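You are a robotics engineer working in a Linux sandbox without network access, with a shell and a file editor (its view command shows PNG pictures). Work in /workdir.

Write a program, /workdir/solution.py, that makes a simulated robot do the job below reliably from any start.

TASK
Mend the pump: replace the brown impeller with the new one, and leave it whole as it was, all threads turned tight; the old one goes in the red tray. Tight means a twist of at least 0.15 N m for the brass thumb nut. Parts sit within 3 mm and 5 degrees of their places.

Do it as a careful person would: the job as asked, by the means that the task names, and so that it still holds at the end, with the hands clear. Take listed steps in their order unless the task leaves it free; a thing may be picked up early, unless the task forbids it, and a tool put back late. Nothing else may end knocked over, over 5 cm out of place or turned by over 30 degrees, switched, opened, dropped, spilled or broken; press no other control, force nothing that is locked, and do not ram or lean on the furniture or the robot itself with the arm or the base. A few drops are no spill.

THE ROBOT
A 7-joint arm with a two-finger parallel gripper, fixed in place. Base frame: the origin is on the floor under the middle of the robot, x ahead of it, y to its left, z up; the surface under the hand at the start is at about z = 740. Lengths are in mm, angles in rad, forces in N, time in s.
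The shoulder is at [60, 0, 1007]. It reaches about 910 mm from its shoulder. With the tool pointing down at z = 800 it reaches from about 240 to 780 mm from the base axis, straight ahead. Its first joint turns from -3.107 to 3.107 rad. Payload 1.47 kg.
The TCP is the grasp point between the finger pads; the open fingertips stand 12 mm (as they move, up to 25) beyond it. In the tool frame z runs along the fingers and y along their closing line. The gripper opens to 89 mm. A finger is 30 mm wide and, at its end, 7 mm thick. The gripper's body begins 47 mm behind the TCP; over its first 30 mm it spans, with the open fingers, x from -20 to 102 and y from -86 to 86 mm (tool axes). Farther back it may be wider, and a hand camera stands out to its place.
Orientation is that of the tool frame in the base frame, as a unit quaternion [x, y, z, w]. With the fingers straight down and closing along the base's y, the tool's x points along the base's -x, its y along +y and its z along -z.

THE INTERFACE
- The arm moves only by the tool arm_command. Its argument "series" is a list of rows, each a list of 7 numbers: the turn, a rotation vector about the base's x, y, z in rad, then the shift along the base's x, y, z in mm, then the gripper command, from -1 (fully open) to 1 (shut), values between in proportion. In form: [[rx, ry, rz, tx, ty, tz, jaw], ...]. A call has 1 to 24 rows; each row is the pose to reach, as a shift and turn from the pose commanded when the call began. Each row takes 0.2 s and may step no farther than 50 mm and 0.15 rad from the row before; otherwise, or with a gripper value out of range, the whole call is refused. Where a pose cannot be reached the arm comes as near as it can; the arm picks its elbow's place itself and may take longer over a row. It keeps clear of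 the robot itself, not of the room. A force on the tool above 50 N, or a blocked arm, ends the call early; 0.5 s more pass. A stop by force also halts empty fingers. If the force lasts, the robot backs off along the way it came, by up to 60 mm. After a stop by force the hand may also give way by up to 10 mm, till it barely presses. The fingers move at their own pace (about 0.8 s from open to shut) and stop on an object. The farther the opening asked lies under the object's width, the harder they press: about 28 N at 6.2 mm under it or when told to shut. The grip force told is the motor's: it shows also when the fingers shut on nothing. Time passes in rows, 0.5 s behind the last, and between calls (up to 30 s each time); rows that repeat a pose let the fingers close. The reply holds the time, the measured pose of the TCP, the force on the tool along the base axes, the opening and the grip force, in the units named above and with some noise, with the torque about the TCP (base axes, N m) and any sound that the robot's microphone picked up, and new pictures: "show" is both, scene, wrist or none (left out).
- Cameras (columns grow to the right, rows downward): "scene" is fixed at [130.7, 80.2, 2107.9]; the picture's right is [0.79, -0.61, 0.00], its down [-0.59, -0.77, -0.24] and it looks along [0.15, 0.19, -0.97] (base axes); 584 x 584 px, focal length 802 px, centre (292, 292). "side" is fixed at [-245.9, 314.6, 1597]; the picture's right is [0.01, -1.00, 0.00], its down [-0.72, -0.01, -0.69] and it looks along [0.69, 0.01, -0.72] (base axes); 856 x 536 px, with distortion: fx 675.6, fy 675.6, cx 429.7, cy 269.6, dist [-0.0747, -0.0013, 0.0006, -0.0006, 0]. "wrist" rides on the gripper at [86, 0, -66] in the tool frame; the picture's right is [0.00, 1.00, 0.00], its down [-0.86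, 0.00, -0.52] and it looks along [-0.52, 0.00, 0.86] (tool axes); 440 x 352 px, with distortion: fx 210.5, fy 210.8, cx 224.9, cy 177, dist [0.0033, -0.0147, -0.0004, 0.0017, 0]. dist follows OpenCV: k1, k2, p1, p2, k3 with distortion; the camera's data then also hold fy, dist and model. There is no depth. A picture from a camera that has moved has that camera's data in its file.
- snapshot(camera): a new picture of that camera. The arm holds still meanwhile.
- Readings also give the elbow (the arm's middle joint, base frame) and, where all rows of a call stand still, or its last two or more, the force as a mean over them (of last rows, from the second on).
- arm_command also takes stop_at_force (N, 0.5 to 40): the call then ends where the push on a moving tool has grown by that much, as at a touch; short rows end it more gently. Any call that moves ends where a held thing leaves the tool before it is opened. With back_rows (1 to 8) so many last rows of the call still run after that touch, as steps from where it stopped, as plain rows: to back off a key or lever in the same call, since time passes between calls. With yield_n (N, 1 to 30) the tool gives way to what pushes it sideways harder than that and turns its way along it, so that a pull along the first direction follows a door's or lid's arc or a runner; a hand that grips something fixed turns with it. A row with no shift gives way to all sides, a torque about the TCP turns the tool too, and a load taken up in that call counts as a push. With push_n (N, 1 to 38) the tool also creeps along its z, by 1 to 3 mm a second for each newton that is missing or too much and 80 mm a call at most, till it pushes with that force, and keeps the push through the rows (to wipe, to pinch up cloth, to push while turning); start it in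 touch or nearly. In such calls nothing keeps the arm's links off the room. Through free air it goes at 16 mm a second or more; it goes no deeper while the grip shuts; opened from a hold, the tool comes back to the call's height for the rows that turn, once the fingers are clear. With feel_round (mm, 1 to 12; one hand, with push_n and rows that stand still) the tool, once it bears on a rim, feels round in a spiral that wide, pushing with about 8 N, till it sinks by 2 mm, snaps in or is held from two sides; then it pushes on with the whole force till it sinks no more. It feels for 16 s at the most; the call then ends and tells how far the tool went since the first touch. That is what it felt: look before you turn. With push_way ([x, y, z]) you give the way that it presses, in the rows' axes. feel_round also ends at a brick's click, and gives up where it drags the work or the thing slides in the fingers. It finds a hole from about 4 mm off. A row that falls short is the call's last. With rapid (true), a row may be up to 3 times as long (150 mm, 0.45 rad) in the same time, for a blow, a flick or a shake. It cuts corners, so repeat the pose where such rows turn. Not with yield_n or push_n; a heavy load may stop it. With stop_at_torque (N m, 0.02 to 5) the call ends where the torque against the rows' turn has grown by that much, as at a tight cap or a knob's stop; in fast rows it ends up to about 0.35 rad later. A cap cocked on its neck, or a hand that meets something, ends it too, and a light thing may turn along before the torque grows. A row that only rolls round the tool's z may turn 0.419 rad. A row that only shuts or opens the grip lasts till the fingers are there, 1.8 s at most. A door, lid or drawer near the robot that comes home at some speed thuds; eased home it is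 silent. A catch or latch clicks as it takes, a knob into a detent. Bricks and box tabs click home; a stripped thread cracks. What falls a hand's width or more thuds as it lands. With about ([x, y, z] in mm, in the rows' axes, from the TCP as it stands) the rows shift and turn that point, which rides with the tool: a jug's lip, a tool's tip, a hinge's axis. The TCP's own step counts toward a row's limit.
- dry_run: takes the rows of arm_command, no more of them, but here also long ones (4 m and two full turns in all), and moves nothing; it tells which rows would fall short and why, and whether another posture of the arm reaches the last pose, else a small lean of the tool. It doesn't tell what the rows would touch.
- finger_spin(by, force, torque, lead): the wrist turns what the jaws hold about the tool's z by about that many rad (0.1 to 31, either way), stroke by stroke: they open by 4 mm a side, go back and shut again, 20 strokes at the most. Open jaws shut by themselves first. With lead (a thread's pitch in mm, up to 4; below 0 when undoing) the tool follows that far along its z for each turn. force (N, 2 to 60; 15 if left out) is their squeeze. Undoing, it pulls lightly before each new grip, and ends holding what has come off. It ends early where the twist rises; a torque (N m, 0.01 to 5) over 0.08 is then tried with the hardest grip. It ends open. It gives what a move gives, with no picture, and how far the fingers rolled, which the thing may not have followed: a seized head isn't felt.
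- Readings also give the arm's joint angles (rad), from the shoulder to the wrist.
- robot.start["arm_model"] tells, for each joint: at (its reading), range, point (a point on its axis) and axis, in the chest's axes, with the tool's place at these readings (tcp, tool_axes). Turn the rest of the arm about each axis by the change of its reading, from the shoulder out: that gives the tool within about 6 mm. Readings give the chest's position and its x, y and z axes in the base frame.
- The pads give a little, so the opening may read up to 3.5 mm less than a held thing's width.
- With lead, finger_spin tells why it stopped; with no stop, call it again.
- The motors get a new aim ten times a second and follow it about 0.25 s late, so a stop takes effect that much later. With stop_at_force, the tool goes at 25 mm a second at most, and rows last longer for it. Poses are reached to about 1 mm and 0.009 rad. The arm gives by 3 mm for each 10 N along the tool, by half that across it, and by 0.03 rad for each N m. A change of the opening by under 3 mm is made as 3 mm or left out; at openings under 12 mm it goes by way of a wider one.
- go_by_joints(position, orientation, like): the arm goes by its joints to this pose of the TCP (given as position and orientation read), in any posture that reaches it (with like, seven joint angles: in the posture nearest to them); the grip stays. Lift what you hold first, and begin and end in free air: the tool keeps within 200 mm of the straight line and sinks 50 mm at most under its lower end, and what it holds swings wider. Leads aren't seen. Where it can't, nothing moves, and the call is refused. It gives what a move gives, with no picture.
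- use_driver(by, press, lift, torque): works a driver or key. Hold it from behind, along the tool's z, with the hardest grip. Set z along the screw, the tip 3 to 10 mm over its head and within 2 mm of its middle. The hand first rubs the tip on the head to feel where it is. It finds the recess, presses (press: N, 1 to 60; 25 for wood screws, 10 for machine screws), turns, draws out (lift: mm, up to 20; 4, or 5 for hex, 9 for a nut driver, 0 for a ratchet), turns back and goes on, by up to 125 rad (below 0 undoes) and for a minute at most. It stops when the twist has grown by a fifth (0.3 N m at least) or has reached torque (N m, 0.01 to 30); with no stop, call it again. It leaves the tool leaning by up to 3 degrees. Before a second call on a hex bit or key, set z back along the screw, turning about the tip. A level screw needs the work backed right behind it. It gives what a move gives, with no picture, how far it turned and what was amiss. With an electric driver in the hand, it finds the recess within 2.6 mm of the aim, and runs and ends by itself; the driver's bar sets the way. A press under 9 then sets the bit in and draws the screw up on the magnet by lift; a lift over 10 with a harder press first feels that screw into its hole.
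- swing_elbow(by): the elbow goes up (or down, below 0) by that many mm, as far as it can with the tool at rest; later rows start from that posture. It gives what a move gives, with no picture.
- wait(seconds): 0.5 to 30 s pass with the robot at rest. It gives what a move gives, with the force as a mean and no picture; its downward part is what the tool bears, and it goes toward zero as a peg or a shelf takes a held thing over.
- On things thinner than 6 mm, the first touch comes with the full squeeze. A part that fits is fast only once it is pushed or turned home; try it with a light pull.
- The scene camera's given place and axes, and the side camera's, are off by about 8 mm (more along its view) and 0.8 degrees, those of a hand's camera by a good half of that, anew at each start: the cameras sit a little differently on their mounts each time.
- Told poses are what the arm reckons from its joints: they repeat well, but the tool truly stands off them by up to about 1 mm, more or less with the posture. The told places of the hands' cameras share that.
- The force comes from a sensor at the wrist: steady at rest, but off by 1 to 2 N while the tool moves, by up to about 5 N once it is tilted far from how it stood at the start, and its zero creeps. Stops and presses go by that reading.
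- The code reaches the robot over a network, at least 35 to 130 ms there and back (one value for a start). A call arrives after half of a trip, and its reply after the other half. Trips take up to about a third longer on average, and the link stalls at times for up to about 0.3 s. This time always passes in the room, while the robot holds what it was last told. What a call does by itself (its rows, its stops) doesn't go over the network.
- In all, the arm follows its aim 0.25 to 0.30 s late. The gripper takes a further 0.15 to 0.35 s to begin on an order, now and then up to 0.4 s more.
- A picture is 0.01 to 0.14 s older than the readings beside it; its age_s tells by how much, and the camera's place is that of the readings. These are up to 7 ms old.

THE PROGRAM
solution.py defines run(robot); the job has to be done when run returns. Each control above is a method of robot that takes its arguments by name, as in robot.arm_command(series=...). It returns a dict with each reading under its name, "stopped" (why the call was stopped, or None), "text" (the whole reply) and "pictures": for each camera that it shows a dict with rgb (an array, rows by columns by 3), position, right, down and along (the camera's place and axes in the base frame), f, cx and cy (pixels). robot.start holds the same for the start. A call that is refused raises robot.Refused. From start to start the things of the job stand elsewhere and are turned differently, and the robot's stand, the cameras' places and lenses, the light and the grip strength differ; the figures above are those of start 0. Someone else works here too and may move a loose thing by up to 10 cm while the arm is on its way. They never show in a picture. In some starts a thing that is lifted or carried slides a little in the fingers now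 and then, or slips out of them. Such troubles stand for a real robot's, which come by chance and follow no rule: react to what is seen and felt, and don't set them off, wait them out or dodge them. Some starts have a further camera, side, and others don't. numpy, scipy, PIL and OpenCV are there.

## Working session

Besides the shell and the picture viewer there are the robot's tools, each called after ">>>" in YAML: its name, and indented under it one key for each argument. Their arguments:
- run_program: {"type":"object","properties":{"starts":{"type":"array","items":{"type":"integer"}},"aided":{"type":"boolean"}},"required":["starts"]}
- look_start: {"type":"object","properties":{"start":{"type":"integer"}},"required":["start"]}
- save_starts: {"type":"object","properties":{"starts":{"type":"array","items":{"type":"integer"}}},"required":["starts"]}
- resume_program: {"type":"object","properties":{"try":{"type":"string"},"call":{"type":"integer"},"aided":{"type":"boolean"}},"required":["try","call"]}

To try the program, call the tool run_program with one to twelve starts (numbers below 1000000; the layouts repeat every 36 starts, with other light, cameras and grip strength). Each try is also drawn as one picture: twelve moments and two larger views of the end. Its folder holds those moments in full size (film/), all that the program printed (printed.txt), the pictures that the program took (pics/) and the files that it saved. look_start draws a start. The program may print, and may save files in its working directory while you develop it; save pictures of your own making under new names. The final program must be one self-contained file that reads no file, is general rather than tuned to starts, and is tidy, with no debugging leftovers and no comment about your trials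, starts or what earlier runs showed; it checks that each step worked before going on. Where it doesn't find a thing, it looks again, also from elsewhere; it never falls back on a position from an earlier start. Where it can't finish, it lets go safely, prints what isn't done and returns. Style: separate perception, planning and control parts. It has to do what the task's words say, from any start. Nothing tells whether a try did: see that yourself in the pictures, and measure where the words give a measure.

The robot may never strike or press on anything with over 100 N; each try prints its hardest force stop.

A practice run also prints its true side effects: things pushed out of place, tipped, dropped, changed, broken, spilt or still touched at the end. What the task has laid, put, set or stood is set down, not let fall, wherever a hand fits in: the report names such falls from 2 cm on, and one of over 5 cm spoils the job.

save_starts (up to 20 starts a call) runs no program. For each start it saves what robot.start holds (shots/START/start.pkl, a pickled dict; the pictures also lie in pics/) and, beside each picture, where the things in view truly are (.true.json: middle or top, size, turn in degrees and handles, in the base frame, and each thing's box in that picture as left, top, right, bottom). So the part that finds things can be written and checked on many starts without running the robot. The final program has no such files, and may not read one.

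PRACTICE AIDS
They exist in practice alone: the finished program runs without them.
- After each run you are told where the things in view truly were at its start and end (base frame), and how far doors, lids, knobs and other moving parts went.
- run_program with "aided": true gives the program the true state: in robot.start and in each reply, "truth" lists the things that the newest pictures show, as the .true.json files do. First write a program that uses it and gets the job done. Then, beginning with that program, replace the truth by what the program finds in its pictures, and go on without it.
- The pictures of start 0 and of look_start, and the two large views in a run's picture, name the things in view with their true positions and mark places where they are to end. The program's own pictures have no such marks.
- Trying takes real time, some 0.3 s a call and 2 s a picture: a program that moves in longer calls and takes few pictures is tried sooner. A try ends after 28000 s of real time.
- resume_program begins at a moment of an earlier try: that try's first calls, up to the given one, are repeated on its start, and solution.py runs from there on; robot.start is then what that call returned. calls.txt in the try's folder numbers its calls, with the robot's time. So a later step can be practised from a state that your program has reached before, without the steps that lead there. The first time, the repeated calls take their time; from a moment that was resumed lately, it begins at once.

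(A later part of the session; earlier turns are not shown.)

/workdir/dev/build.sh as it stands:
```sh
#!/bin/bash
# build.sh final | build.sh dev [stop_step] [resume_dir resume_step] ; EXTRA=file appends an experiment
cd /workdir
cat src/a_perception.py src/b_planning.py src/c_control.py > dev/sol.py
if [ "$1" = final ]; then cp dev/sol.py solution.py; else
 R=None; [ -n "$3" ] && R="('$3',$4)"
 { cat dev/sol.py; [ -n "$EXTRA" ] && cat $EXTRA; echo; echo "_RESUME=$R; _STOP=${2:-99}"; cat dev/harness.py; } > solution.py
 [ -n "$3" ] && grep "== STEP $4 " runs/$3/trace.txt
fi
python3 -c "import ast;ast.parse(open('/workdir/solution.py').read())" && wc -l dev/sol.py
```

```bash
cd /workdir; sed -n 700,716p runs/034_start11/calls.txt | cut -c1-400; cat dev/harness.py | head -120
```

```text
700 1848.8 s snapshot
701 1851.5 s arm_command
702 1854.3 s arm_command
703 1854.4 s snapshot
704 1857.8 s arm_command
705 1857.8 s snapshot
706 1861.8 s arm_command
707 1865.9 s arm_command
708 1871.6 s arm_command
709 1873.1 s arm_command
710 1874.3 s arm_command
711 1875.7 s arm_command
712 1879.1 s arm_command
713 1882.0 s go_by_joints
714 1883.6 s arm_command
715 1887.0 s arm_command
716 1887.1 s snapshot


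# ================= DEV HARNESS (not part of the final program) =================
import pickle as _pk, time as _time, sys as _sys, traceback as _tb, os as _os
np.set_printoptions(precision=2, suppress=True, linewidth=250)
_T=open('trace.txt','w'); _LOG=[]; _N=[0]; _TRUTH={}; _t0=_time.time()
def _tr(*a): print(*a,file=_T); _T.flush()
def _stack():
    f=_sys._getframe(2); out=[]
    while f:
        n=f.f_code.co_name
        if not n.startswith(('_','<')) and n not in('run','attempt','follow','call','wrapped','main') and f.f_code.co_filename==_stack.__code__.co_filename: out.append(n)
        f=f.f_back
    return '.'.join(out[::-1][-3:])
_LAST={}
def _moves(o):
    by={}
    for x in o.get('truth') or []:
        if 'centre' in x: by.setdefault(x['name'],[]).append(x)
    for n,xs in by.items():
        for x in xs:
            c=np.array(x['centre']); old=_LAST.setdefault(n,[])
            if not any(np.linalg.norm(c-p)<6 and abs(x.get('tilt',0)-t)<5 for p,t in old[-3:]):
                _tr('     TRUE',n,c,x['yaw'],x.get('tilt')); old.append((c,x.get('tilt',0)))
class _Robot:
    def __init__(s,r): s._r=r; s.start=r.start; s.Refused=r.Refused; s.last=r.start
    def __getattr__(s,name):
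        fn=getattr(s._r,name)
        def call(**kw):
            where=_stack()
            try: o=fn(**kw)
            except s.Refused as e: _tr('REFUSED',name,where,e,kw); raise
            _N[0]+=1
            for x in (o.get('truth') or []): _TRUTH.setdefault(x['name'],[]); _TRUTH[x['name']]=[y for y in o['truth'] if y['name']==x['name']]
            if name=='snapshot':
                _LOG.append((_N[0],where,{**s.last,**o})); _tr(_N[0],where,'PIC',len(_LOG)-1); _moves(o); return o
            s.last=o
            R=Rotation.from_quat(o['orientation']).as_matrix(); q=o['joint angles']
            ex=[l for l in o['text'].split('\n') if l and not l.startswith(('clock','position','orientation','ft_force','wrist_torque','finger_','joint','elbow','chest','stopped'))]
            op={k:v for k,v in kw.items() if k not in('series','position','orientation','like')}
            _tr(_N[0],where,f"t={o['clock']:.1f} n={len(kw.get('series',[]))} p={o['position']} r={np.degrees(np.arctan2(R[1,0],R[0,0])):.1f} tl={np.degrees(np.arccos(min(1,-R[2,2]))):.1f} F={o['ft_force']} Tz={o['wrist_torque'][2]} g={o['finger_gap']}/{o['finger_force']} q={q[0]:.2f},{q[2]:.2f},{q[6]:.2f}".replace(', ',','),op or '',('STOP '+o['stopped'][:110]) if o['stopped'] else '',' | '.join(ex).replace('mean force: ','m')[:200])
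            return o
        return call
def _S(s): return 'None' if s is None else f't{np.degrees(tilt_of(s.shape.rest)):.0f} {s.frame[:3,3]} yaw={np.degrees(yaw_of(s.frame)):.1f} tilt={np.degrees(tilt_of(s.frame)):.1f} e={s.edges:.2f} c={s.colour:.2f} sh={s.shown:.2f} S={s.score:.2f}'
_fit=fit
def fit(views,shape,frame,play,*a,**k):
    r=_fit(views,shape,frame,play,*a,**k); n=_sys._getframe(1).f_code.co_name
    if n not in('<listcomp>','<genexpr>','search','spot','locate','tell_rest','refit'): _tr('     fit',n,_S(r),'d',r.frame[:3,3]-frame[:3,3]); _FITS.append((len(_LOG)-1,n,shape,r.frame,views[-1].mount))
    return r
_FITS=[]
def _wrap(cls,name,show):
    f=getattr(cls,name,None)
    if f is None: return
    def wrapped(self,*a,**k):
        r=f(self,*a,**k); show(self,r,*a); return r
    setattr(cls,name,wrapped)
_locate=locate
def locate(views,shape,*a):
    r=_locate(views,shape,*a)
    for x in r[:3]: _tr('     locate',_S(x))
    return r
_tell=tell_rest
def tell_rest(views,shapes,*a):
    rs=_tell(views,shapes,*a); done=[]
    for r in sorted(rs,key=lambda r:-r.evidence):
        if r.shape not in done and len(done)<2 and r.frame[2,3]>731: done.append(r.shape); _tr('     rest',_S(r),f'E={r.evidence:.0f}')
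    return rs
def _spot(b,r,thing,view,*a):
    _tr('     spot',thing.name,_S(r),'' if r is None or thing.frame is None else f'd={apart(r.frame,thing.frame):.1f}')
    if r is not None: _FITS.append((len(_LOG)-1,'spot',b.shape_of(thing),r.frame,view.mount))
_wrap(Bench,'spot',_spot)
_wrap(Bench,'calibrate',lambda b,r:_tr('     mount',b.mount[:3,3],np.degrees(Rotation.from_matrix(b.mount[:3,:3]).as_rotvec()),'pump',b.pump.frame[:3,3],np.degrees(yaw_of(b.pump.frame))))
_wrap(Bench,'measure_held',lambda b,r,p,*a:_tr('     in_hand',p.name,p.in_hand[:3,3],round(np.degrees(yaw_of(p.in_hand)),2),round(np.degrees(tilt_of(p.in_hand)),2)))
_wrap(Repair,'grasp',lambda b,r,p,*a:_tr('     grasped',p.name,p.in_hand[:3,3],round(np.degrees(yaw_of(p.in_hand)),2)))
_wrap(Repair,'above_seat',lambda b,r,p:_tr('     above_seat',p.name,round(r,2),(b.arm.tool@p.in_hand)[:2,3]-b.bench.seat_of(p)[:2,3]))
_print=print
def print(*a,**k):
    _print(*a,**k)
    if 'file' not in k: _tr('PRINT',*a)
_attempt=Repair.attempt
def _att(self,name,*a):
    names=[s[0] for s in self.steps()]; k=names.index(name) if name in names else 99
    if _RESUME and k<_RESUME[1]: return True
    if k>=_STOP and k!=99: raise SystemExit
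    r=self.arm.robot; self.arm.robot=None
    import copy
    def dump(o):
        return {k:([x.__dict__ for x in v] if k=='views' else v.__dict__ if k=='ground' and v else v) for k,v in o.__dict__.items() if k not in('arm','bench','robot','shape','rests','parts','nuts','pump','tray','strainer','cover','old','new')}
    b=self.bench
    _pk.dump((_N[0],dump(self),dump(self.arm),dump(b),[dump(t) for t in (b.pump,b.tray,*b.parts)]),open(f'ck{k}.pkl','wb')); self.arm.robot=r
    _tr(f'===== STEP {k} {name} after call {_N[0]} real {_time.time()-_t0:.0f}s')
    return _attempt(self,name,*a)
Repair.attempt=_att
_init=Repair.__init__
def _ini(self,robot):
    _init(self,robot)
    if _RESUME:
        n,a,b,c,ts=_pk.load(open(f'/workdir/runs/{_RESUME[0]}/ck{_RESUME[1]}.pkl','rb')); _N[0]=n
        self.__dict__.update(a); self.arm.__dict__.update(b); self.bench.__dict__.update(c)
        vs=[View.__new__(View) for _ in c['views']]
        for v,d in zip(vs,c['views']): v.__dict__.update(d)
        self.bench.views=vs
        if c['ground']: self.bench.ground=Ground.__new__(Ground); self.bench.ground.__dict__.update(c['ground'])
        for t,d in zip((self.bench.pump,self.bench.tray,*self.bench.parts),ts): t.__dict__.update(d)
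Repair.__init__=_ini
_run=run
def run(robot):
    r=_Robot(robot)
    try: _run(r)
    except SystemExit: pass
    except Exception: _tr(_tb.format_exc()); _print(_tb.format_exc()[-900:])
    _tr('END',_N[0],f'real {_time.time()-_t0:.0f}s',__import__('resource').getrusage(0).ru_maxrss//1024,'MB')
    _pk.dump((_LOG,[(i,n,s.__dict__,f,m) for i,n,s,f,m in _FITS]),open('log.pkl','wb'))
_wrap(Repair,'parking',lambda b,r,p:_tr('     parking',p.name,None if r is None else (r[:3,3],round(np.degrees(yaw_of(r))))))
```

```bash
cd /workdir; sed -n 1,330p src/a_perception.py
```

```text
"""Mend the pump: take it apart, swap the impeller and put it together again.

Lengths are in mm, angles in rad, forces in N. A pose is a 4 x 4 matrix. A thing's own
frame has its origin in the middle of its foot. The tool's `roll` is the compass
direction of its x axis, on which the hand camera sits.
"""
import itertools
import re

import cv2
import numpy as np
from scipy.spatial import cKDTree
from scipy.spatial.transform import Rotation


# ======================================================================================
# Geometry and the shapes of the things
# ======================================================================================

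SHOULDER = np.array([60.0, 0.0, 1007.0])
ZENITH = np.array([0.0, 0.0, 1e4])


def pose(x=0.0, y=0.0, z=0.0, yaw=0.0):
    c, s = np.cos(yaw), np.sin(yaw)
    return np.array([[c, -s, 0, x], [s, c, 0, y], [0, 0, 1, z], [0, 0, 0, 1.0]])


def nudge(step):
    """The pose for a small step: three shifts, then a rotation vector."""
    out = pose(*step[:3])
    out[:3, :3] = Rotation.from_rotvec(step[3:]).as_matrix()
    return out


def pitch(angle):
    """The turn that tilts z toward x."""
    return nudge((0, 0, 0, 0, angle, 0))


def raised(frame, height):
    return pose(z=height) @ frame


def apply(frame, points):
    return np.asarray(points, float) @ frame[:3, :3].T + frame[:3, 3]


def yaw_of(frame):
    return np.arctan2(frame[1, 0], frame[0, 0])


def tilt_of(frame):
    return np.arccos(np.clip(frame[2, 2], -1, 1))


def wrap(angle, period=2 * np.pi):
    return (angle + period / 2) % period - period / 2


def apart(a, b):
    """Level distance between two poses."""
    return np.linalg.norm(a[:2, 3] - b[:2, 3])


def arc(x, y, z, r, n, start=0.0, end=2 * np.pi):
    """Edge samples on a level arc, as rows of point and tangent."""
    a = start + (end - start) * (np.arange(n) + 0.5) / n
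    return np.column_stack([x + r * np.cos(a), y + r * np.sin(a), z + 0 * a,
                            -np.sin(a), np.cos(a), 0 * a])


def line(a, b, n):
    a, b = np.array(a, float), np.array(b, float)
    t = (np.arange(n)[:, None] + 0.5) / n
    return np.hstack([a + t * (b - a), np.tile((b - a) / np.linalg.norm(b - a), (n, 1))])


def oblong(hx, hy, z, corner, n):
    """The straight sides of a level rectangle, less its corners."""
    sides = [line((corner - hx, s * hy, z), (hx - corner, s * hy, z), n) for s in (-1, 1)]
    ends = [line((s * hx, corner - hy, z), (s * hx, hy - corner, z), round(n * hy / hx))
            for s in (-1, 1)]
    return np.vstack(sides + ends)


def ears(root, tip, half, z):
    """The outline of two ears that stand out along x."""
    parts = [line((s * tip, 2 - half, z), (s * tip, half - 2, z), 5) for s in (-1, 1)]
    parts += [line((s * root, t * half, z), (s * (tip - 2), t * half, z), 6)
              for s in (-1, 1) for t in (-1, 1)]
    return np.vstack(parts)


def rims(*circles):
    """Edge samples on circles about z, each given by its radius and height."""
    return np.vstack([arc(0, 0, z, r, int(6 + 1.7 * r)) for r, z in circles])


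def cylinder(x, y, r, z0, z1):
    return 1, x, y, r, r, z0, z1


def block(x, y, hx, hy, z0, z1):
    return 0, x, y, hx, hy, z0, z1


def outline(frame, solids):
    """Points along the upper and lower edges of solids."""
    return apply(frame, np.vstack([
        (arc(0, 0, z, hx, 24) if is_round else oblong(hx, hy, z, 0, int(hx / 3) + 2))[:, :3]
        + (x, y, 0) for is_round, x, y, hx, hy, *ends in solids for z in ends]))


def hidden(points, eye, frame, solids):
    """Which points the solids, standing in `frame`, hide from the eye."""
    back = np.linalg.inv(frame)
    start = apply(back, points)[:, None]
    way = apply(back, eye) - start
    way = np.where(np.abs(way) < 1e-6, 1e-6, way)
    middle = np.column_stack([solids[:, 1:3], solids[:, 5:].mean(1)])
    half = np.column_stack([solids[:, 3:5], (solids[:, 6] - solids[:, 5]) / 2]) - 0.4
    t0, t1 = (middle - half - start) / way, (middle + half - start) / way
    enter = np.maximum(np.minimum(t0, t1).max(2), 1.5 / np.linalg.norm(way, axis=2))
    leave = np.minimum(np.maximum(t0, t1).min(2), 1)
    offset, flat = (start - middle)[..., :2], way[..., :2]
    nearest = np.clip(-(offset * flat).sum(2) / (flat ** 2).sum(2), enter, leave)
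    in_circle = np.linalg.norm(offset + nearest[..., None] * flat, axis=2) < half[:, 0]
    return ((enter < leave) & (in_circle | (solids[:, 0] == 0))).any(1)


class Shape:
    """Edges to fit, solids that hide and obstruct, and spots of known colour.

    `period` is the yaw after which the shape looks the same; 0 for a round one.
    """

    rest = pose()

    def __init__(self, edges, solids, spots, period):
        self.edges = np.vstack(edges)
        self.solids = np.array(solids, float)
        self.spots = [(colour, np.array(points, float)[:, :3]) for colour, points in spots]
        self.period = period
        self.height = outline(self.rest, self.solids)[:, 2].max()
        self.radius = np.linalg.norm(self.edges[:, :2], axis=1).max()

    def body(self, frame):
        """The pose of the solids when the shape stands at `frame`, and the solids."""
        return frame @ self.rest, self.solids

    def edges_from(self, eye):
        return self.edges

    def uncovered(self, points):
        return ~hidden(points, ZENITH, *self.body(pose()))

    def carrying(self, other, at):
        """This shape with another one fixed to it at the offset `at`."""
        x, y, z = at
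        return Shape([self.edges, other.edges + (x, y, z, 0, 0, 0)],
                     np.vstack([self.solids, other.solids + (0, x, y, 0, 0, z, z)]),
                     self.spots + [(c, points + at) for c, points in other.spots], self.period)


class Tipped(Shape):
    """An upright shape that has fallen over, toward x. `rest` is its pose on the ground."""

    def __init__(self, upright, edges, tilt):
        turn = pitch(tilt) @ pose(z=-upright.height / 2)
        self.rest = raised(turn, -outline(turn, upright.solids)[:, 2].min())
        self.solids, self.own_edges = upright.solids, edges
        self.drums = [(r, low, high) for is_round, _, _, r, _, low, high in self.solids if is_round]
        skin = np.vstack([arc(0, 0, z, share * r, 8)[:, :3] for r, low, high in self.drums
                          for z, share in ((low, 0.8), ((low + high) / 2, 1), (high, 0.8))])
        skin, edges = apply(self.rest, skin), self.edges_from(ZENITH)
        skin = skin[self.uncovered(skin - (0, 0, 0.1)) & ~self.uncovered(skin - (0, 0, 4))]
        super().__init__([edges[self.uncovered(edges[:, :3])]], self.solids,
                         [(upright.spots[0][0], skin)],
                         2 * np.pi if tilt < 3 else 0)

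    def edges_from(self, eye):
        """The edges, and the lines along which the round sides turn away from the eye."""
        x, y, _ = apply(np.linalg.inv(self.rest), eye)
        edges = [self.own_edges]
        for (r, low, high), side in itertools.product(self.drums, (-1, 1)):
            if np.hypot(x, y) > 1.2 * r:
                turn = pose(yaw=np.arctan2(y, x) + side * np.arccos(r / np.hypot(x, y)))
                edges.append(line(*apply(turn, [(r, 0, low), (r, 0, high)]), int(high - low) // 3))
        edges = np.vstack(edges)
        return np.hstack([apply(self.rest, edges[:, :3]), edges[:, 3:] @ self.rest[:3, :3].T])


def rests(upright, edges, *degrees):
    """The shapes of a part in all the ways that it can lie, the upright one first."""
    return [upright] + [Tipped(upright, edges, tilt) for tilt in np.radians(degrees)]


def impeller_shape(colour):
    turns = np.arange(6) * np.pi / 3
    vanes = [line(*apply(pose(yaw=a), [(11, side, 11), (25, side, 11)]), 4)
             for a in turns for side in (-1.2, 1.2)]
    return Shape([arc(0, 0, 3.3, 27.2, 42), arc(0, 0, 30, 7.9, 16)] + vanes,
                 [cylinder(0, 0, 27, 0, 3.3), cylinder(0, 0, 8, 3.3, 31)],
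                 [(colour, np.vstack([arc(0, 0, 4, 20, 9), arc(0, 0, 31, 3, 3)]))], np.pi / 3)


BASE, BASE_TOP = (85.0, 60.0), 13.0
RIM_Z, COVER_THICK, STUD_X, STUD_TOP = 120.0, 5.0, 56.0, 136.0

PUMP = Shape(
    [oblong(85.3, 60.2, 13.2, 4, 16), arc(0, 0, RIM_Z, 39.1, 40), arc(0, 0, RIM_Z, 31.7, 32),
     ears(43, 65.9, 9.9, RIM_Z)]
    + [arc(s * 73.3, t * 45.1, 18, 3.8, 6) for s in (-1, 1) for t in (-1, 1)],
    [block(0, 0, *BASE, 0, BASE_TOP), cylinder(0, 0, 44, BASE_TOP, 92),
     cylinder(0, 0, 39, 92, RIM_Z - 6), block(22, 55, 7, 30, 100, 114)]
    + [solid for s in (-1, 1) for solid in (block(s * 55, 0, 9, 42, BASE_TOP, 52),
                                            block(s * 49, 0, 17, 10, 110, RIM_Z),
                                            cylinder(s * STUD_X, 0, 3, RIM_Z, STUD_TOP))],
    [("wood", oblong(78, 54, 13, 0, 5)), ("blue", line((22, 48, 114), (22, 78, 114), 4)),
     ("blue", arc(0, 0, RIM_Z, 35.5, 8))],
    2 * np.pi)
COVER = Shape(
    [arc(0, 0, 5, 39, 44), arc(0, 0, 24, 16.6, 20), arc(0, 0, 24, 11.7, 20), ears(43, 67, 11, 5),
     arc(-STUD_X, 0, 5, 3.6, 8), arc(STUD_X, 0, 5, 3.6, 8)],
    [cylinder(0, 0, 39, 0, 5), block(0, 0, 67, 11, 0, 5), cylinder(0, 0, 17, 5, 24)],
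    [("grey", arc(0, 0, 5, 33, 10))], np.pi)
NUT = Shape([arc(0, 0, 15, 11.26, 28), arc(0, 0, 15, 2.75, 8), arc(0, 0, 5, 11.26, 20)],
            [cylinder(0, 0, 11.3, 5, 15), cylinder(0, 0, 7.4, 0, 5)],
            [("brass", np.vstack([arc(0, 0, 15, 7.5, 6), arc(0, 0, 6, 10, 6)]))], 0)
STRAINER = Shape([arc(0, 0, 31, 25.8, 48), arc(0, 0, 0.5, 25.8, 48)], [cylinder(0, 0, 26, 0, 32)],
                 [("black", arc(0, 0, 32, 18, 8))], 0)
OLD_IMPELLER, NEW_IMPELLER = impeller_shape("brown"), impeller_shape("white")
RED_TRAY = Shape(
    [oblong(64.8, 49.8, 17, 14, 14), oblong(57, 42, 3, 14, 8)],
    [block(0, 0, 65, 50, 0, 4)] + [block(s * 63, 0, 2, 50, 4, 18) for s in (-1, 1)]
    + [block(0, s * 48, 65, 2, 4, 18) for s in (-1, 1)],
    [("red", oblong(61, 46, 18, 6, 5)), ("not red", oblong(70, 55, 18, 6, 5))], np.pi)


NUT_RESTS = rests(NUT, rims((11.26, 15), (2.75, 15), (11.26, 5), (7.4, 0), (3.5, 0)), 52, 90, 180)
STRAINER_RESTS = rests(STRAINER, rims((25.8, 31), (25.8, 0.5), (18.5, 0)), 90, 180)
OLD_RESTS, NEW_RESTS = (rests(shape, rims((27.2, 0), (2.5, 0), (7.9, 30)), 131, 180)
                        for shape in (OLD_IMPELLER, NEW_IMPELLER))


def fingertip(gap):
    """How far the fingertips stand beyond the TCP at this opening."""
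    return float(np.interp(gap, (0, 23, 36, 52, 70, 89), (25, 25.1, 24.8, 22.9, 18.5, 12)))


def finger_solids(gap):
    """The fingers as solids in the tool's frame."""
    tip, inner = fingertip(gap), gap / 2
    return np.array([solid for s in (-1, 1) for solid in (
        block(0, s * (inner + 4), 16, 5, tip - 45, tip + 1),
        block(0, s * (inner + 10), 18, 10, tip - 55, tip - 18),
        block(0, s * (inner + 25), 18, 25, -70, tip - 42))])


# ======================================================================================
# Perception
# ======================================================================================

SURE, SEEN = 0.6, 0.42
SLOPE_UNIT = np.float32(20)
SPAN = 600.0


def ramp(value, low, high):
    return np.clip((value - low) / (high - low), 0, 1)


def batches(rows, size=1500):
    return np.array_split(rows, len(rows) // size + 1)


def colour_layers(image, bright):
    """For each named colour, how well each pixel matches it (0 to 1)."""
    r, g, b = np.moveaxis(cv2.GaussianBlur(image, (0, 0), 1), 2, 0)
    total = r + g + b + 15
    light, yellow = (r + g + b) / (3 * bright), (g - b) / total
    red, blue = (r - 2 * g + b) / total, (b - r) / total
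    plain = ramp(np.abs(blue), 0.13, 0.09)
    warm = ramp(red, 0.1, 0.05) * ramp(-blue, 0.03, 0.07)
    return {"blue": ramp(blue, 0.1, 0.16), "red": ramp(red, 0.05, 0.11),
            "not red": ramp(red, 0.11, 0.05),
            "wood": warm * ramp(yellow, 0.025, 0.05),
            "brass": np.maximum(warm * ramp(yellow, 0.06, 0.12), 0.6 * ramp(light, 1.05, 1.15)),
            "brown": warm * ramp(yellow, 0.025, 0.05) * ramp(light, 0.9, 0.7),
            "black": plain * ramp(light, 0.65, 0.45), "white": plain * ramp(light, 0.35, 0.6),
            "grey": plain * ramp(light, 0.3, 0.45) * ramp(-blue, 0.05, 0.01)}


class View:
    """One picture with its camera.

    `mount` corrects the told place of the camera. `hand` lists the pose and solids of
    what rides in front of it: the fingers, then a part that they hold.
    """

    def __init__(self, picture, mount=None, hand=()):
        axes = np.column_stack([picture["right"], picture["down"], picture["along"]])
        self.told = pose(*picture["position"])
        self.told[:3, :3] = Rotation.from_matrix(axes).as_matrix()
        self.mount = pose() if mount is None else mount
        self.focal = np.array([picture["f"], picture.get("fy", picture["f"])])
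        self.centre = np.array([picture["cx"], picture["cy"]])
        self.lens = np.array(picture.get("dist", np.zeros(5)), float)
        self.hand = list(hand)
        image = cv2.GaussianBlur(np.asarray(picture["rgb"], np.float32), (0, 0), 0.7)
        bright = np.percentile(image.mean(2), 90)
        slope = [cv2.Sobel(image, -1, dx, 1 - dx, scale=25 / bright) for dx in (1, 0)]
        rough = np.sqrt(sum((cv2.GaussianBlur(s, (0, 0), 1) ** 2).sum(2) for s in slope))
        self.plain = cv2.erode((rough < 7).astype(np.uint8), np.ones((3, 3))) > 0
        self.dark = image.mean(2) < 0.25 * bright
        self.slope = [np.rint(SLOPE_UNIT * s).astype(np.int16) for s in slope]
        self.colours = {name: (255 * layer).astype(np.uint8)
                        for name, layer in colour_layers(image, bright).items()}

    @property
    def camera(self):
        return self.told @ self.mount

    def project(self, points, mount=None):
        camera = self.camera if mount is None else self.told @ mount
        local = (points - camera[:3, 3]) @ camera[:3, :3]
        depth = np.maximum(local[..., 2], 1.0)
        x, y = (np.clip(local[..., i] / depth, -1.6, 1.6) for i in (0, 1))
        k1, k2, p1, p2, k3 = self.lens
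```

```bash
cd /workdir; sed -n 330,650p src/a_perception.py
```

```text
        k1, k2, p1, p2, k3 = self.lens
        r2 = x * x + y * y
        swell = 1 + r2 * (k1 + r2 * (k2 + r2 * k3))
        return np.stack([x * swell + 2 * p1 * x * y + p2 * (r2 + 2 * x * x),
                         y * swell + 2 * p2 * x * y + p1 * (r2 + 2 * y * y)],
                        -1) * self.focal + self.centre

    def inside(self, pixels, border=3):
        high = np.array(self.plain.shape[::-1]) - 1 - border
        return ((pixels >= border) & (pixels <= high)).all(-1)

    def read(self, layer, pixels, *more):
        """The values of an image layer at these pixels, 0 outside the picture."""
        col = np.clip(np.rint(pixels[..., 0]), 0, layer.shape[1] - 1).astype(int)
        row = np.clip(np.rint(pixels[..., 1]), 0, layer.shape[0] - 1).astype(int)
        return layer[(row, col) + more] * self.inside(pixels, 0)

    def tint(self, colour, points):
        """How well the picture matches a colour at these points (0 to 1)."""
        return self.read(self.colours[colour], self.project(points)) / 255

    def shows(self, points, others):
        """Which points are in the picture and not behind the fingers or the other things."""
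        seen = self.inside(self.project(points))
        for frame, solids in [*others, *self.hand]:
            seen[seen] = ~hidden(points[seen], self.camera[:3, 3], frame, solids)
        return seen

    def overlooks(self, points):
        """Which points the camera looks down on steeply enough to judge them."""
        way = self.camera[:3, 3] - points
        return np.linalg.norm(way, axis=-1) < 1.7 * way[..., 2]

    def normals(self, points, tangents):
        pixels = self.project(points)
        along = self.project(points + tangents) - pixels
        along /= np.linalg.norm(along, axis=-1, keepdims=True) + 1e-9
        return pixels, along[..., ::-1] * (-1, 1)

    def find_edges(self, pixels, normals, reach):
        """How far along each normal the best edge lies, and how strong it is."""
        if len(pixels) == 0:
            return np.zeros(0), np.zeros(0)
        steps = 0.5 * np.arange(-int(2 * reach) - 1, int(2 * reach) + 2)
        grid = (pixels[:, None] + steps[:, None] * normals[:, None]).astype(np.float32)
        gx, gy = (cv2.remap(s, grid, None, cv2.INTER_CUBIC) / SLOPE_UNIT for s in self.slope)
        nx, ny = normals[:, 0, None, None], normals[:, 1, None, None]
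        across = np.linalg.norm(gx * nx + gy * ny, axis=2)
        clean = across - np.linalg.norm(gy * nx - gx * ny, axis=2)
        before, here, after = across[:, :-2], across[:, 1:-1], across[:, 2:]
        strength = np.maximum(clean[:, 1:-1], 0) * (here >= before) * (here >= after)
        best = (np.sqrt(strength) * np.exp(-0.5 * (steps[1:-1] / reach) ** 2)).argmax(1)
        pick = np.arange(len(best)), best
        bend = np.minimum(before[pick] - 2 * here[pick] + after[pick], -1e-6)
        between = np.clip(0.25 * (before[pick] - after[pick]) / bend, -0.25, 0.25)
        return steps[best + 1] + between, strength[pick]

    def edge_layers(self, slack):
        """For each of eight directions, how clear an edge lies within `slack` pixels."""
        gx, gy = (s / SLOPE_UNIT for s in self.slope)
        xx, yy, xy = (gx * gx).sum(2), (gy * gy).sum(2), (gx * gy).sum(2)
        facing, strength = 0.5 * np.arctan2(2 * xy, xx - yy), ramp(np.sqrt(xx + yy), 3, 12)
        disc = cv2.getStructuringElement(cv2.MORPH_ELLIPSE, (2 * slack + 1,) * 2)
        return np.dstack([cv2.dilate((strength * np.cos(facing - k * np.pi / 8) ** 10)
                                     .astype(np.float32), disc) for k in range(8)])


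class Sighting:
    """Where a shape was fitted, and how well the pictures bear that out (0 to 1)."""

    def __init__(self, shape, frame, hits, colour, shown):
        self.shape, self.frame, self.colour, self.shown = shape, frame, colour, shown
        self.edges = hits.sum() / max(len(hits), 1)
        self.score = self.edges * (0.4 + 0.6 * colour) * ramp(shown, 0.1, 0.3)
        self.evidence = (self.score - 0.55) * len(hits)


def visible_edges(view, shape, frame, others):
    edges = shape.edges_from(apply(np.linalg.inv(frame), view.camera[:3, 3]))
    points = apply(frame, edges[:, :3])
    seen = view.shows(points, [shape.body(frame), *others])
    own = edges[seen]
    return (own[:, :3], *view.normals(points[seen], own[:, 3:] @ frame[:3, :3].T))


def judge(views, shape, frame, others):
    """How much of the shape's outline and colour the pictures show at this pose."""
    hits, tints = [], []
    for view in views:
        _, pixels, normals = visible_edges(view, shape, frame, others)
        offset, strength = view.find_edges(pixels, normals, 2)
        hits.append(ramp(np.abs(offset), 1.5, 0.8) * ramp(strength, 1, 4))
        for colour, spots in shape.spots:
            points = apply(frame, spots)
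            points = points[view.shows(points, [shape.body(frame), *others])]
            if len(points):
                tints.append(view.tint(colour, points).mean())
    hits = np.concatenate(hits)
    return Sighting(shape, frame, hits, np.mean(tints or [0.0]),
                    len(hits) / (len(views) * len(shape.edges)))


def match_edges(view, shape, frame, others, reach):
    """Pairs the shape's visible edge points with the edges that the picture shows."""
    own, pixels, normals = visible_edges(view, shape, frame, others)
    offset, strength = view.find_edges(pixels, normals, reach)
    return own, pixels + offset[:, None] * normals, normals, ramp(strength, 1, 12)


def adjust(x, place, views, matches, scale):
    """Robust least squares over x, which a unit prior holds near zero.

    `place(x)` gives the shape's pose and the cameras' mount (None: as the views have it).
    """
    def misfit(x):
        frame, mount = place(x)
        return np.concatenate([
            ((view.project(apply(frame, own), mount) - found) * normals).sum(1)
            for view, (own, found, normals, _) in zip(views, matches)])

    trust = np.concatenate([match[3] for match in matches]) / max(1.0, scale) ** 2
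    for _ in range(5):
        error = misfit(x)
        slope = np.column_stack([(misfit(x + 1e-3 * e) - error) / 1e-3 for e in np.eye(len(x))])
        weighted = slope.T * trust / (1 + (error / scale) ** 2)
        x = x - np.linalg.solve(weighted @ slope + np.eye(len(x)), weighted @ error + x)
    return x


def fit(views, shape, frame, play, others=(), reaches=(5, 3, 2, 1.5), pivot=None):
    """Moves a shape's edges onto those in the pictures.

    `play` tells how far each shift and turn is expected to be off, in the axes of
    `pivot` (the shape's own if left out); 0 holds it fixed.
    """
    pivot = frame if pivot is None else pivot
    basis, rest = np.diag(play)[:, np.asarray(play) > 0], np.linalg.inv(pivot) @ frame

    def place(x):
        return pivot @ nudge(basis @ x) @ rest, None

    x = np.zeros(basis.shape[1])
    for reach in reaches:
        matches = [match_edges(view, shape, place(x)[0], others, reach) for view in views]
        x = adjust(x, place, views, matches, reach / 4)
    return judge(views, shape, place(x)[0], others)


def calibrate(views, shape, frames, height):
    """Fits the hand camera's mount and the pose of one upright shape at a known height.

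    `frames` are the poses that fit each view alone. The views keep the new mount.
    """
    start = pose(*np.mean([frame[:2, 3] for frame in frames], 0), height, yaw_of(frames[0]))

    def place(x):
        return (start @ pose(20 * x[0], 20 * x[1], 0, 0.1 * x[2]),
                nudge(x[3:] * (6, 6, 6, 0.01, 0.01, 0.01)))

    for view in views:
        view.mount = pose()
    x = np.zeros(9)
    matches = [match_edges(view, shape, frame, (), 2) for view, frame in zip(views, frames)]
    for scale in (20, 3, 1, 0.5, 0.4, 0.4):
        x = adjust(x, place, views, matches, scale)
        frame, mount = place(x)
        if scale <= 1:
            for view in views:
                view.mount = mount
            matches = [match_edges(view, shape, frame, (), 4 * scale) for view in views]
    return mount, min((judge([view], shape, frame, ()) for view in views), key=lambda s: s.edges)


def sliding(shape, shift=20.0, rise=0.0, turn=0.2):
    """The play of a thing that stands upright."""
    return np.array([shift, shift, rise, 0, 0, turn if shape.period else 0])


def refit(views, shape, frame, others):
    """Fits a shape in several views, allowing that it leans on something."""
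    return fit(views, shape, frame, sliding(shape, rise=6) + (0, 0, 0, 0.05, 0.05, 0), others,
               (8, 5, 4, 3, 2, 1.5), raised(frame, shape.height / 2))


def search(view, shape, around, radius, allows=None, others=(), rise=0.0, keep=4):
    """Sightings of a shape on the level of a pose and within `radius` of it, the best first.

    `allows` tells at which points it can be at all.
    """
    scale = view.focal[0] / np.linalg.norm(view.camera[:3, 3] - around[:3, 3])
    step = max(2.0, 2.5 / scale)
    axis = np.arange(-radius, radius + step, step)
    places = np.stack(np.meshgrid(axis, axis, [0.0]), -1).reshape(-1, 3)
    places = places[np.linalg.norm(places, axis=1) <= radius] + around[:3, 3]
    out = np.linalg.norm((places - SHOULDER)[:, :2], axis=1)
    places = places[(out > 280) & (out < 860) & view.overlooks(places)
                    & view.inside(view.project(places + (0, 0, shape.height / 3)), -10)]
    if allows is not None:
        places = places[allows(places)]
    if radius > 40:
        halo = arc(0, 0, 0, shape.radius + 5 + 5 / scale, 16)[:, :3]
        places = places[sum(view.read(view.plain, view.project(places + h)) for h in halo) > 2]
    edges = shape.edges[shape.uncovered(shape.edges[:, :3]) & (shape.edges[:, 2] > 1)]
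    tints = [(colour, spots) for colour, spots in shape.spots if shape.uncovered(spots).any()]
    edges = edges[::max(1, len(edges) // 60)]
    span = np.linalg.norm(edges[:, :2], axis=1).mean()
    turns = max(1, int(np.ceil(shape.period * span / (2.5 * step))))
    layers, found = view.edge_layers(2), []
    yaws = yaw_of(around) + wrap(np.arange(turns) * shape.period / turns, shape.period or 1)
    for yaw, likely in itertools.product(yaws, batches(np.arange(len(places)))):
        turn, tint = pose(yaw=yaw), np.zeros(len(places))
        for k, (colour, spots) in enumerate(tints):
            points = places[likely, None] + apply(turn, spots)
            tint[likely] += view.tint(colour, points).mean(1) / len(tints)
            likely = likely[tint[likely] > 0.3 * (k + 1) / len(tints)]
        pixels, normals = view.normals(places[likely, None] + apply(turn, edges[:, :3]),
                                       apply(turn, edges[:, 3:]))
        facing = np.rint(np.arctan2(normals[..., 1], normals[..., 0]) * 8 / np.pi).astype(int) % 8
        score = view.read(layers, pixels, facing).mean(1) * (0.4 + 0.6 * tint[likely])
        found += [(score[k], *places[likely[k]], yaw) for k in np.argsort(-score)[:40]]
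    starts = []
    for _, *place in sorted(found, reverse=True):
        start = pose(*place)
        if len(starts) < keep and all(apart(start, other) > 2.5 * step
                                      or abs(wrap(place[3] - yaw_of(other))) > 2
                                      for other in starts):
            starts.append(start)
    return best_first(fit([view], shape, start, sliding(shape, rise=rise), others,
                          (4, 4, 3, 2, 1.5)) for start in starts)


def best_first(sightings):
    return sorted(sightings, key=lambda sighting: -sighting.score)


def locate(views, shape, around, radius, allows, others, fallen):
    """Sightings of a shape, each tested in all the views that ought to show it."""
    found = []
    for view in views:
        for seen in search(view, shape, around, radius, allows, others, rise=4):
            if seen.score > SEEN and all(apart(seen.frame, old.frame) > 6 or old.score < SURE
                                         for old in found):
                witnesses = [other for other in views if other is view
                             or other.overlooks(seen.frame[:3, 3])
                             and judge([other], shape, seen.frame, others).shown > 0.6]
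                seen = fit(witnesses, shape, seen.frame, sliding(shape, rise=4), others)
                if fallen and len(witnesses) > 1:
                    seen = best_first([seen, refit(witnesses, shape, seen.frame, others)])[0]
                seen.score *= 1.0 if len(witnesses) > 1 else 0.75
                found.append(seen)
    return best_first(seen for seen in found if seen.score > SEEN)


def tell_rest(views, shapes, around, others):
    """Sightings of a part in all the ways that it can lie, as the later views bear them out."""
    def tried(shape, start):
        return judge(views[1:], shape, refit(views, shape, start, others).frame, others)

    def rocked(seen, way):
        middle = pose(z=seen.shape.height / 2, yaw=way)
        return seen.frame @ middle @ raised(pitch(0.33), 3) @ np.linalg.inv(middle)

    found = [tried(shape, seen.frame @ pose(yaw=turn))
             for shape, view in itertools.product(shapes, views[:2])
             for seen in search(view, shape, around, 25, None, others, rise=4, keep=2)
             for turn in ((0, np.pi) if shape.period > 4 else (0,))]
    found.sort(key=lambda seen: -seen.score)
    if found and found[0].score < 0.7:
        found += [tried(seen.shape, rocked(seen, way)) for seen in found[:2] for way in range(6)]
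    return found


class Ground:
    """A map of the plain, empty surface on the level of a pose.

    For each of the `points`, `room` holds the radius of such surface around it, and
    `inland` how far it lies within the outer edge of all that surface.
    """

    def __init__(self, around, cell=4.0, span=SPAN):
        self.cell, self.axis = cell, np.arange(-span, span + cell, cell)
        grid = np.stack(np.meshgrid(self.axis, self.axis, [0.0]), -1)
        self.points = grid.reshape(-1, 3) + around[:3, 3]
        self.room = self.inland = np.zeros(len(self.points))

    def add(self, views, others):
        shown, marked = np.zeros(len(self.points)), np.zeros(len(self.points), bool)
        for view in views:
            for steep in batches(np.flatnonzero(view.overlooks(self.points))):
                seen = steep[view.shows(self.points[steep], others)]
                shown[seen] += 1
                marked[seen] |= view.read(~view.plain | view.dark, view.project(self.points[seen]))
        self.room = self._depth((shown >= 2) & ~marked | (self.room > 0))
        core = (self.room > 25) & (np.linalg.norm((self.points - SHOULDER)[:, :2], axis=1) > 340)
        if core.any():
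            core = core.reshape(len(self.axis), -1).astype(np.uint8)
            hull = cv2.fillConvexPoly(core, cv2.convexHull(cv2.findNonZero(core)), 1)
            self.inland = 25 + self._depth(hull) - self._depth(1 - hull, beyond=1)

    def _depth(self, mask, beyond=0):
        """How deep each point lies inside a region."""
        mask = np.pad(mask.reshape(len(self.axis), -1).astype(np.uint8), 1, constant_values=beyond)
        return self.cell * cv2.distanceTransform(mask, cv2.DIST_L2, 5)[1:-1, 1:-1].ravel()

    def spots(self, room, near, stride):
        """Some of the points with that much room and how far inland they lie, nearest first."""
        order = np.argsort(np.linalg.norm(self.points - near[:3, 3], axis=1))
        order = order[self.room[order] > room][::stride]
        return zip(self.points[order], self.inland[order])

    def cells(self, points):
        steps = np.rint((points - self.points[0])[:, :2] / self.cell).astype(int)
        return np.clip(steps, 0, len(self.axis) - 1) @ (1, len(self.axis))

    def room_at(self, points):
        return self.room[self.cells(points)]

    def forbid(self, frame, radius):
        away = np.linalg.norm((self.points - frame[:3, 3])[:, :2], axis=1)
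        self.room = np.minimum(self.room, np.maximum(away - radius, 0))
```

```bash
cd /workdir; dev/build.sh dev; df -h . | tail -1; du -sh runs
```

```text
1803 dev/sol.py
/dev/vda        252G   13G   69G  17% /
12G	runs
```

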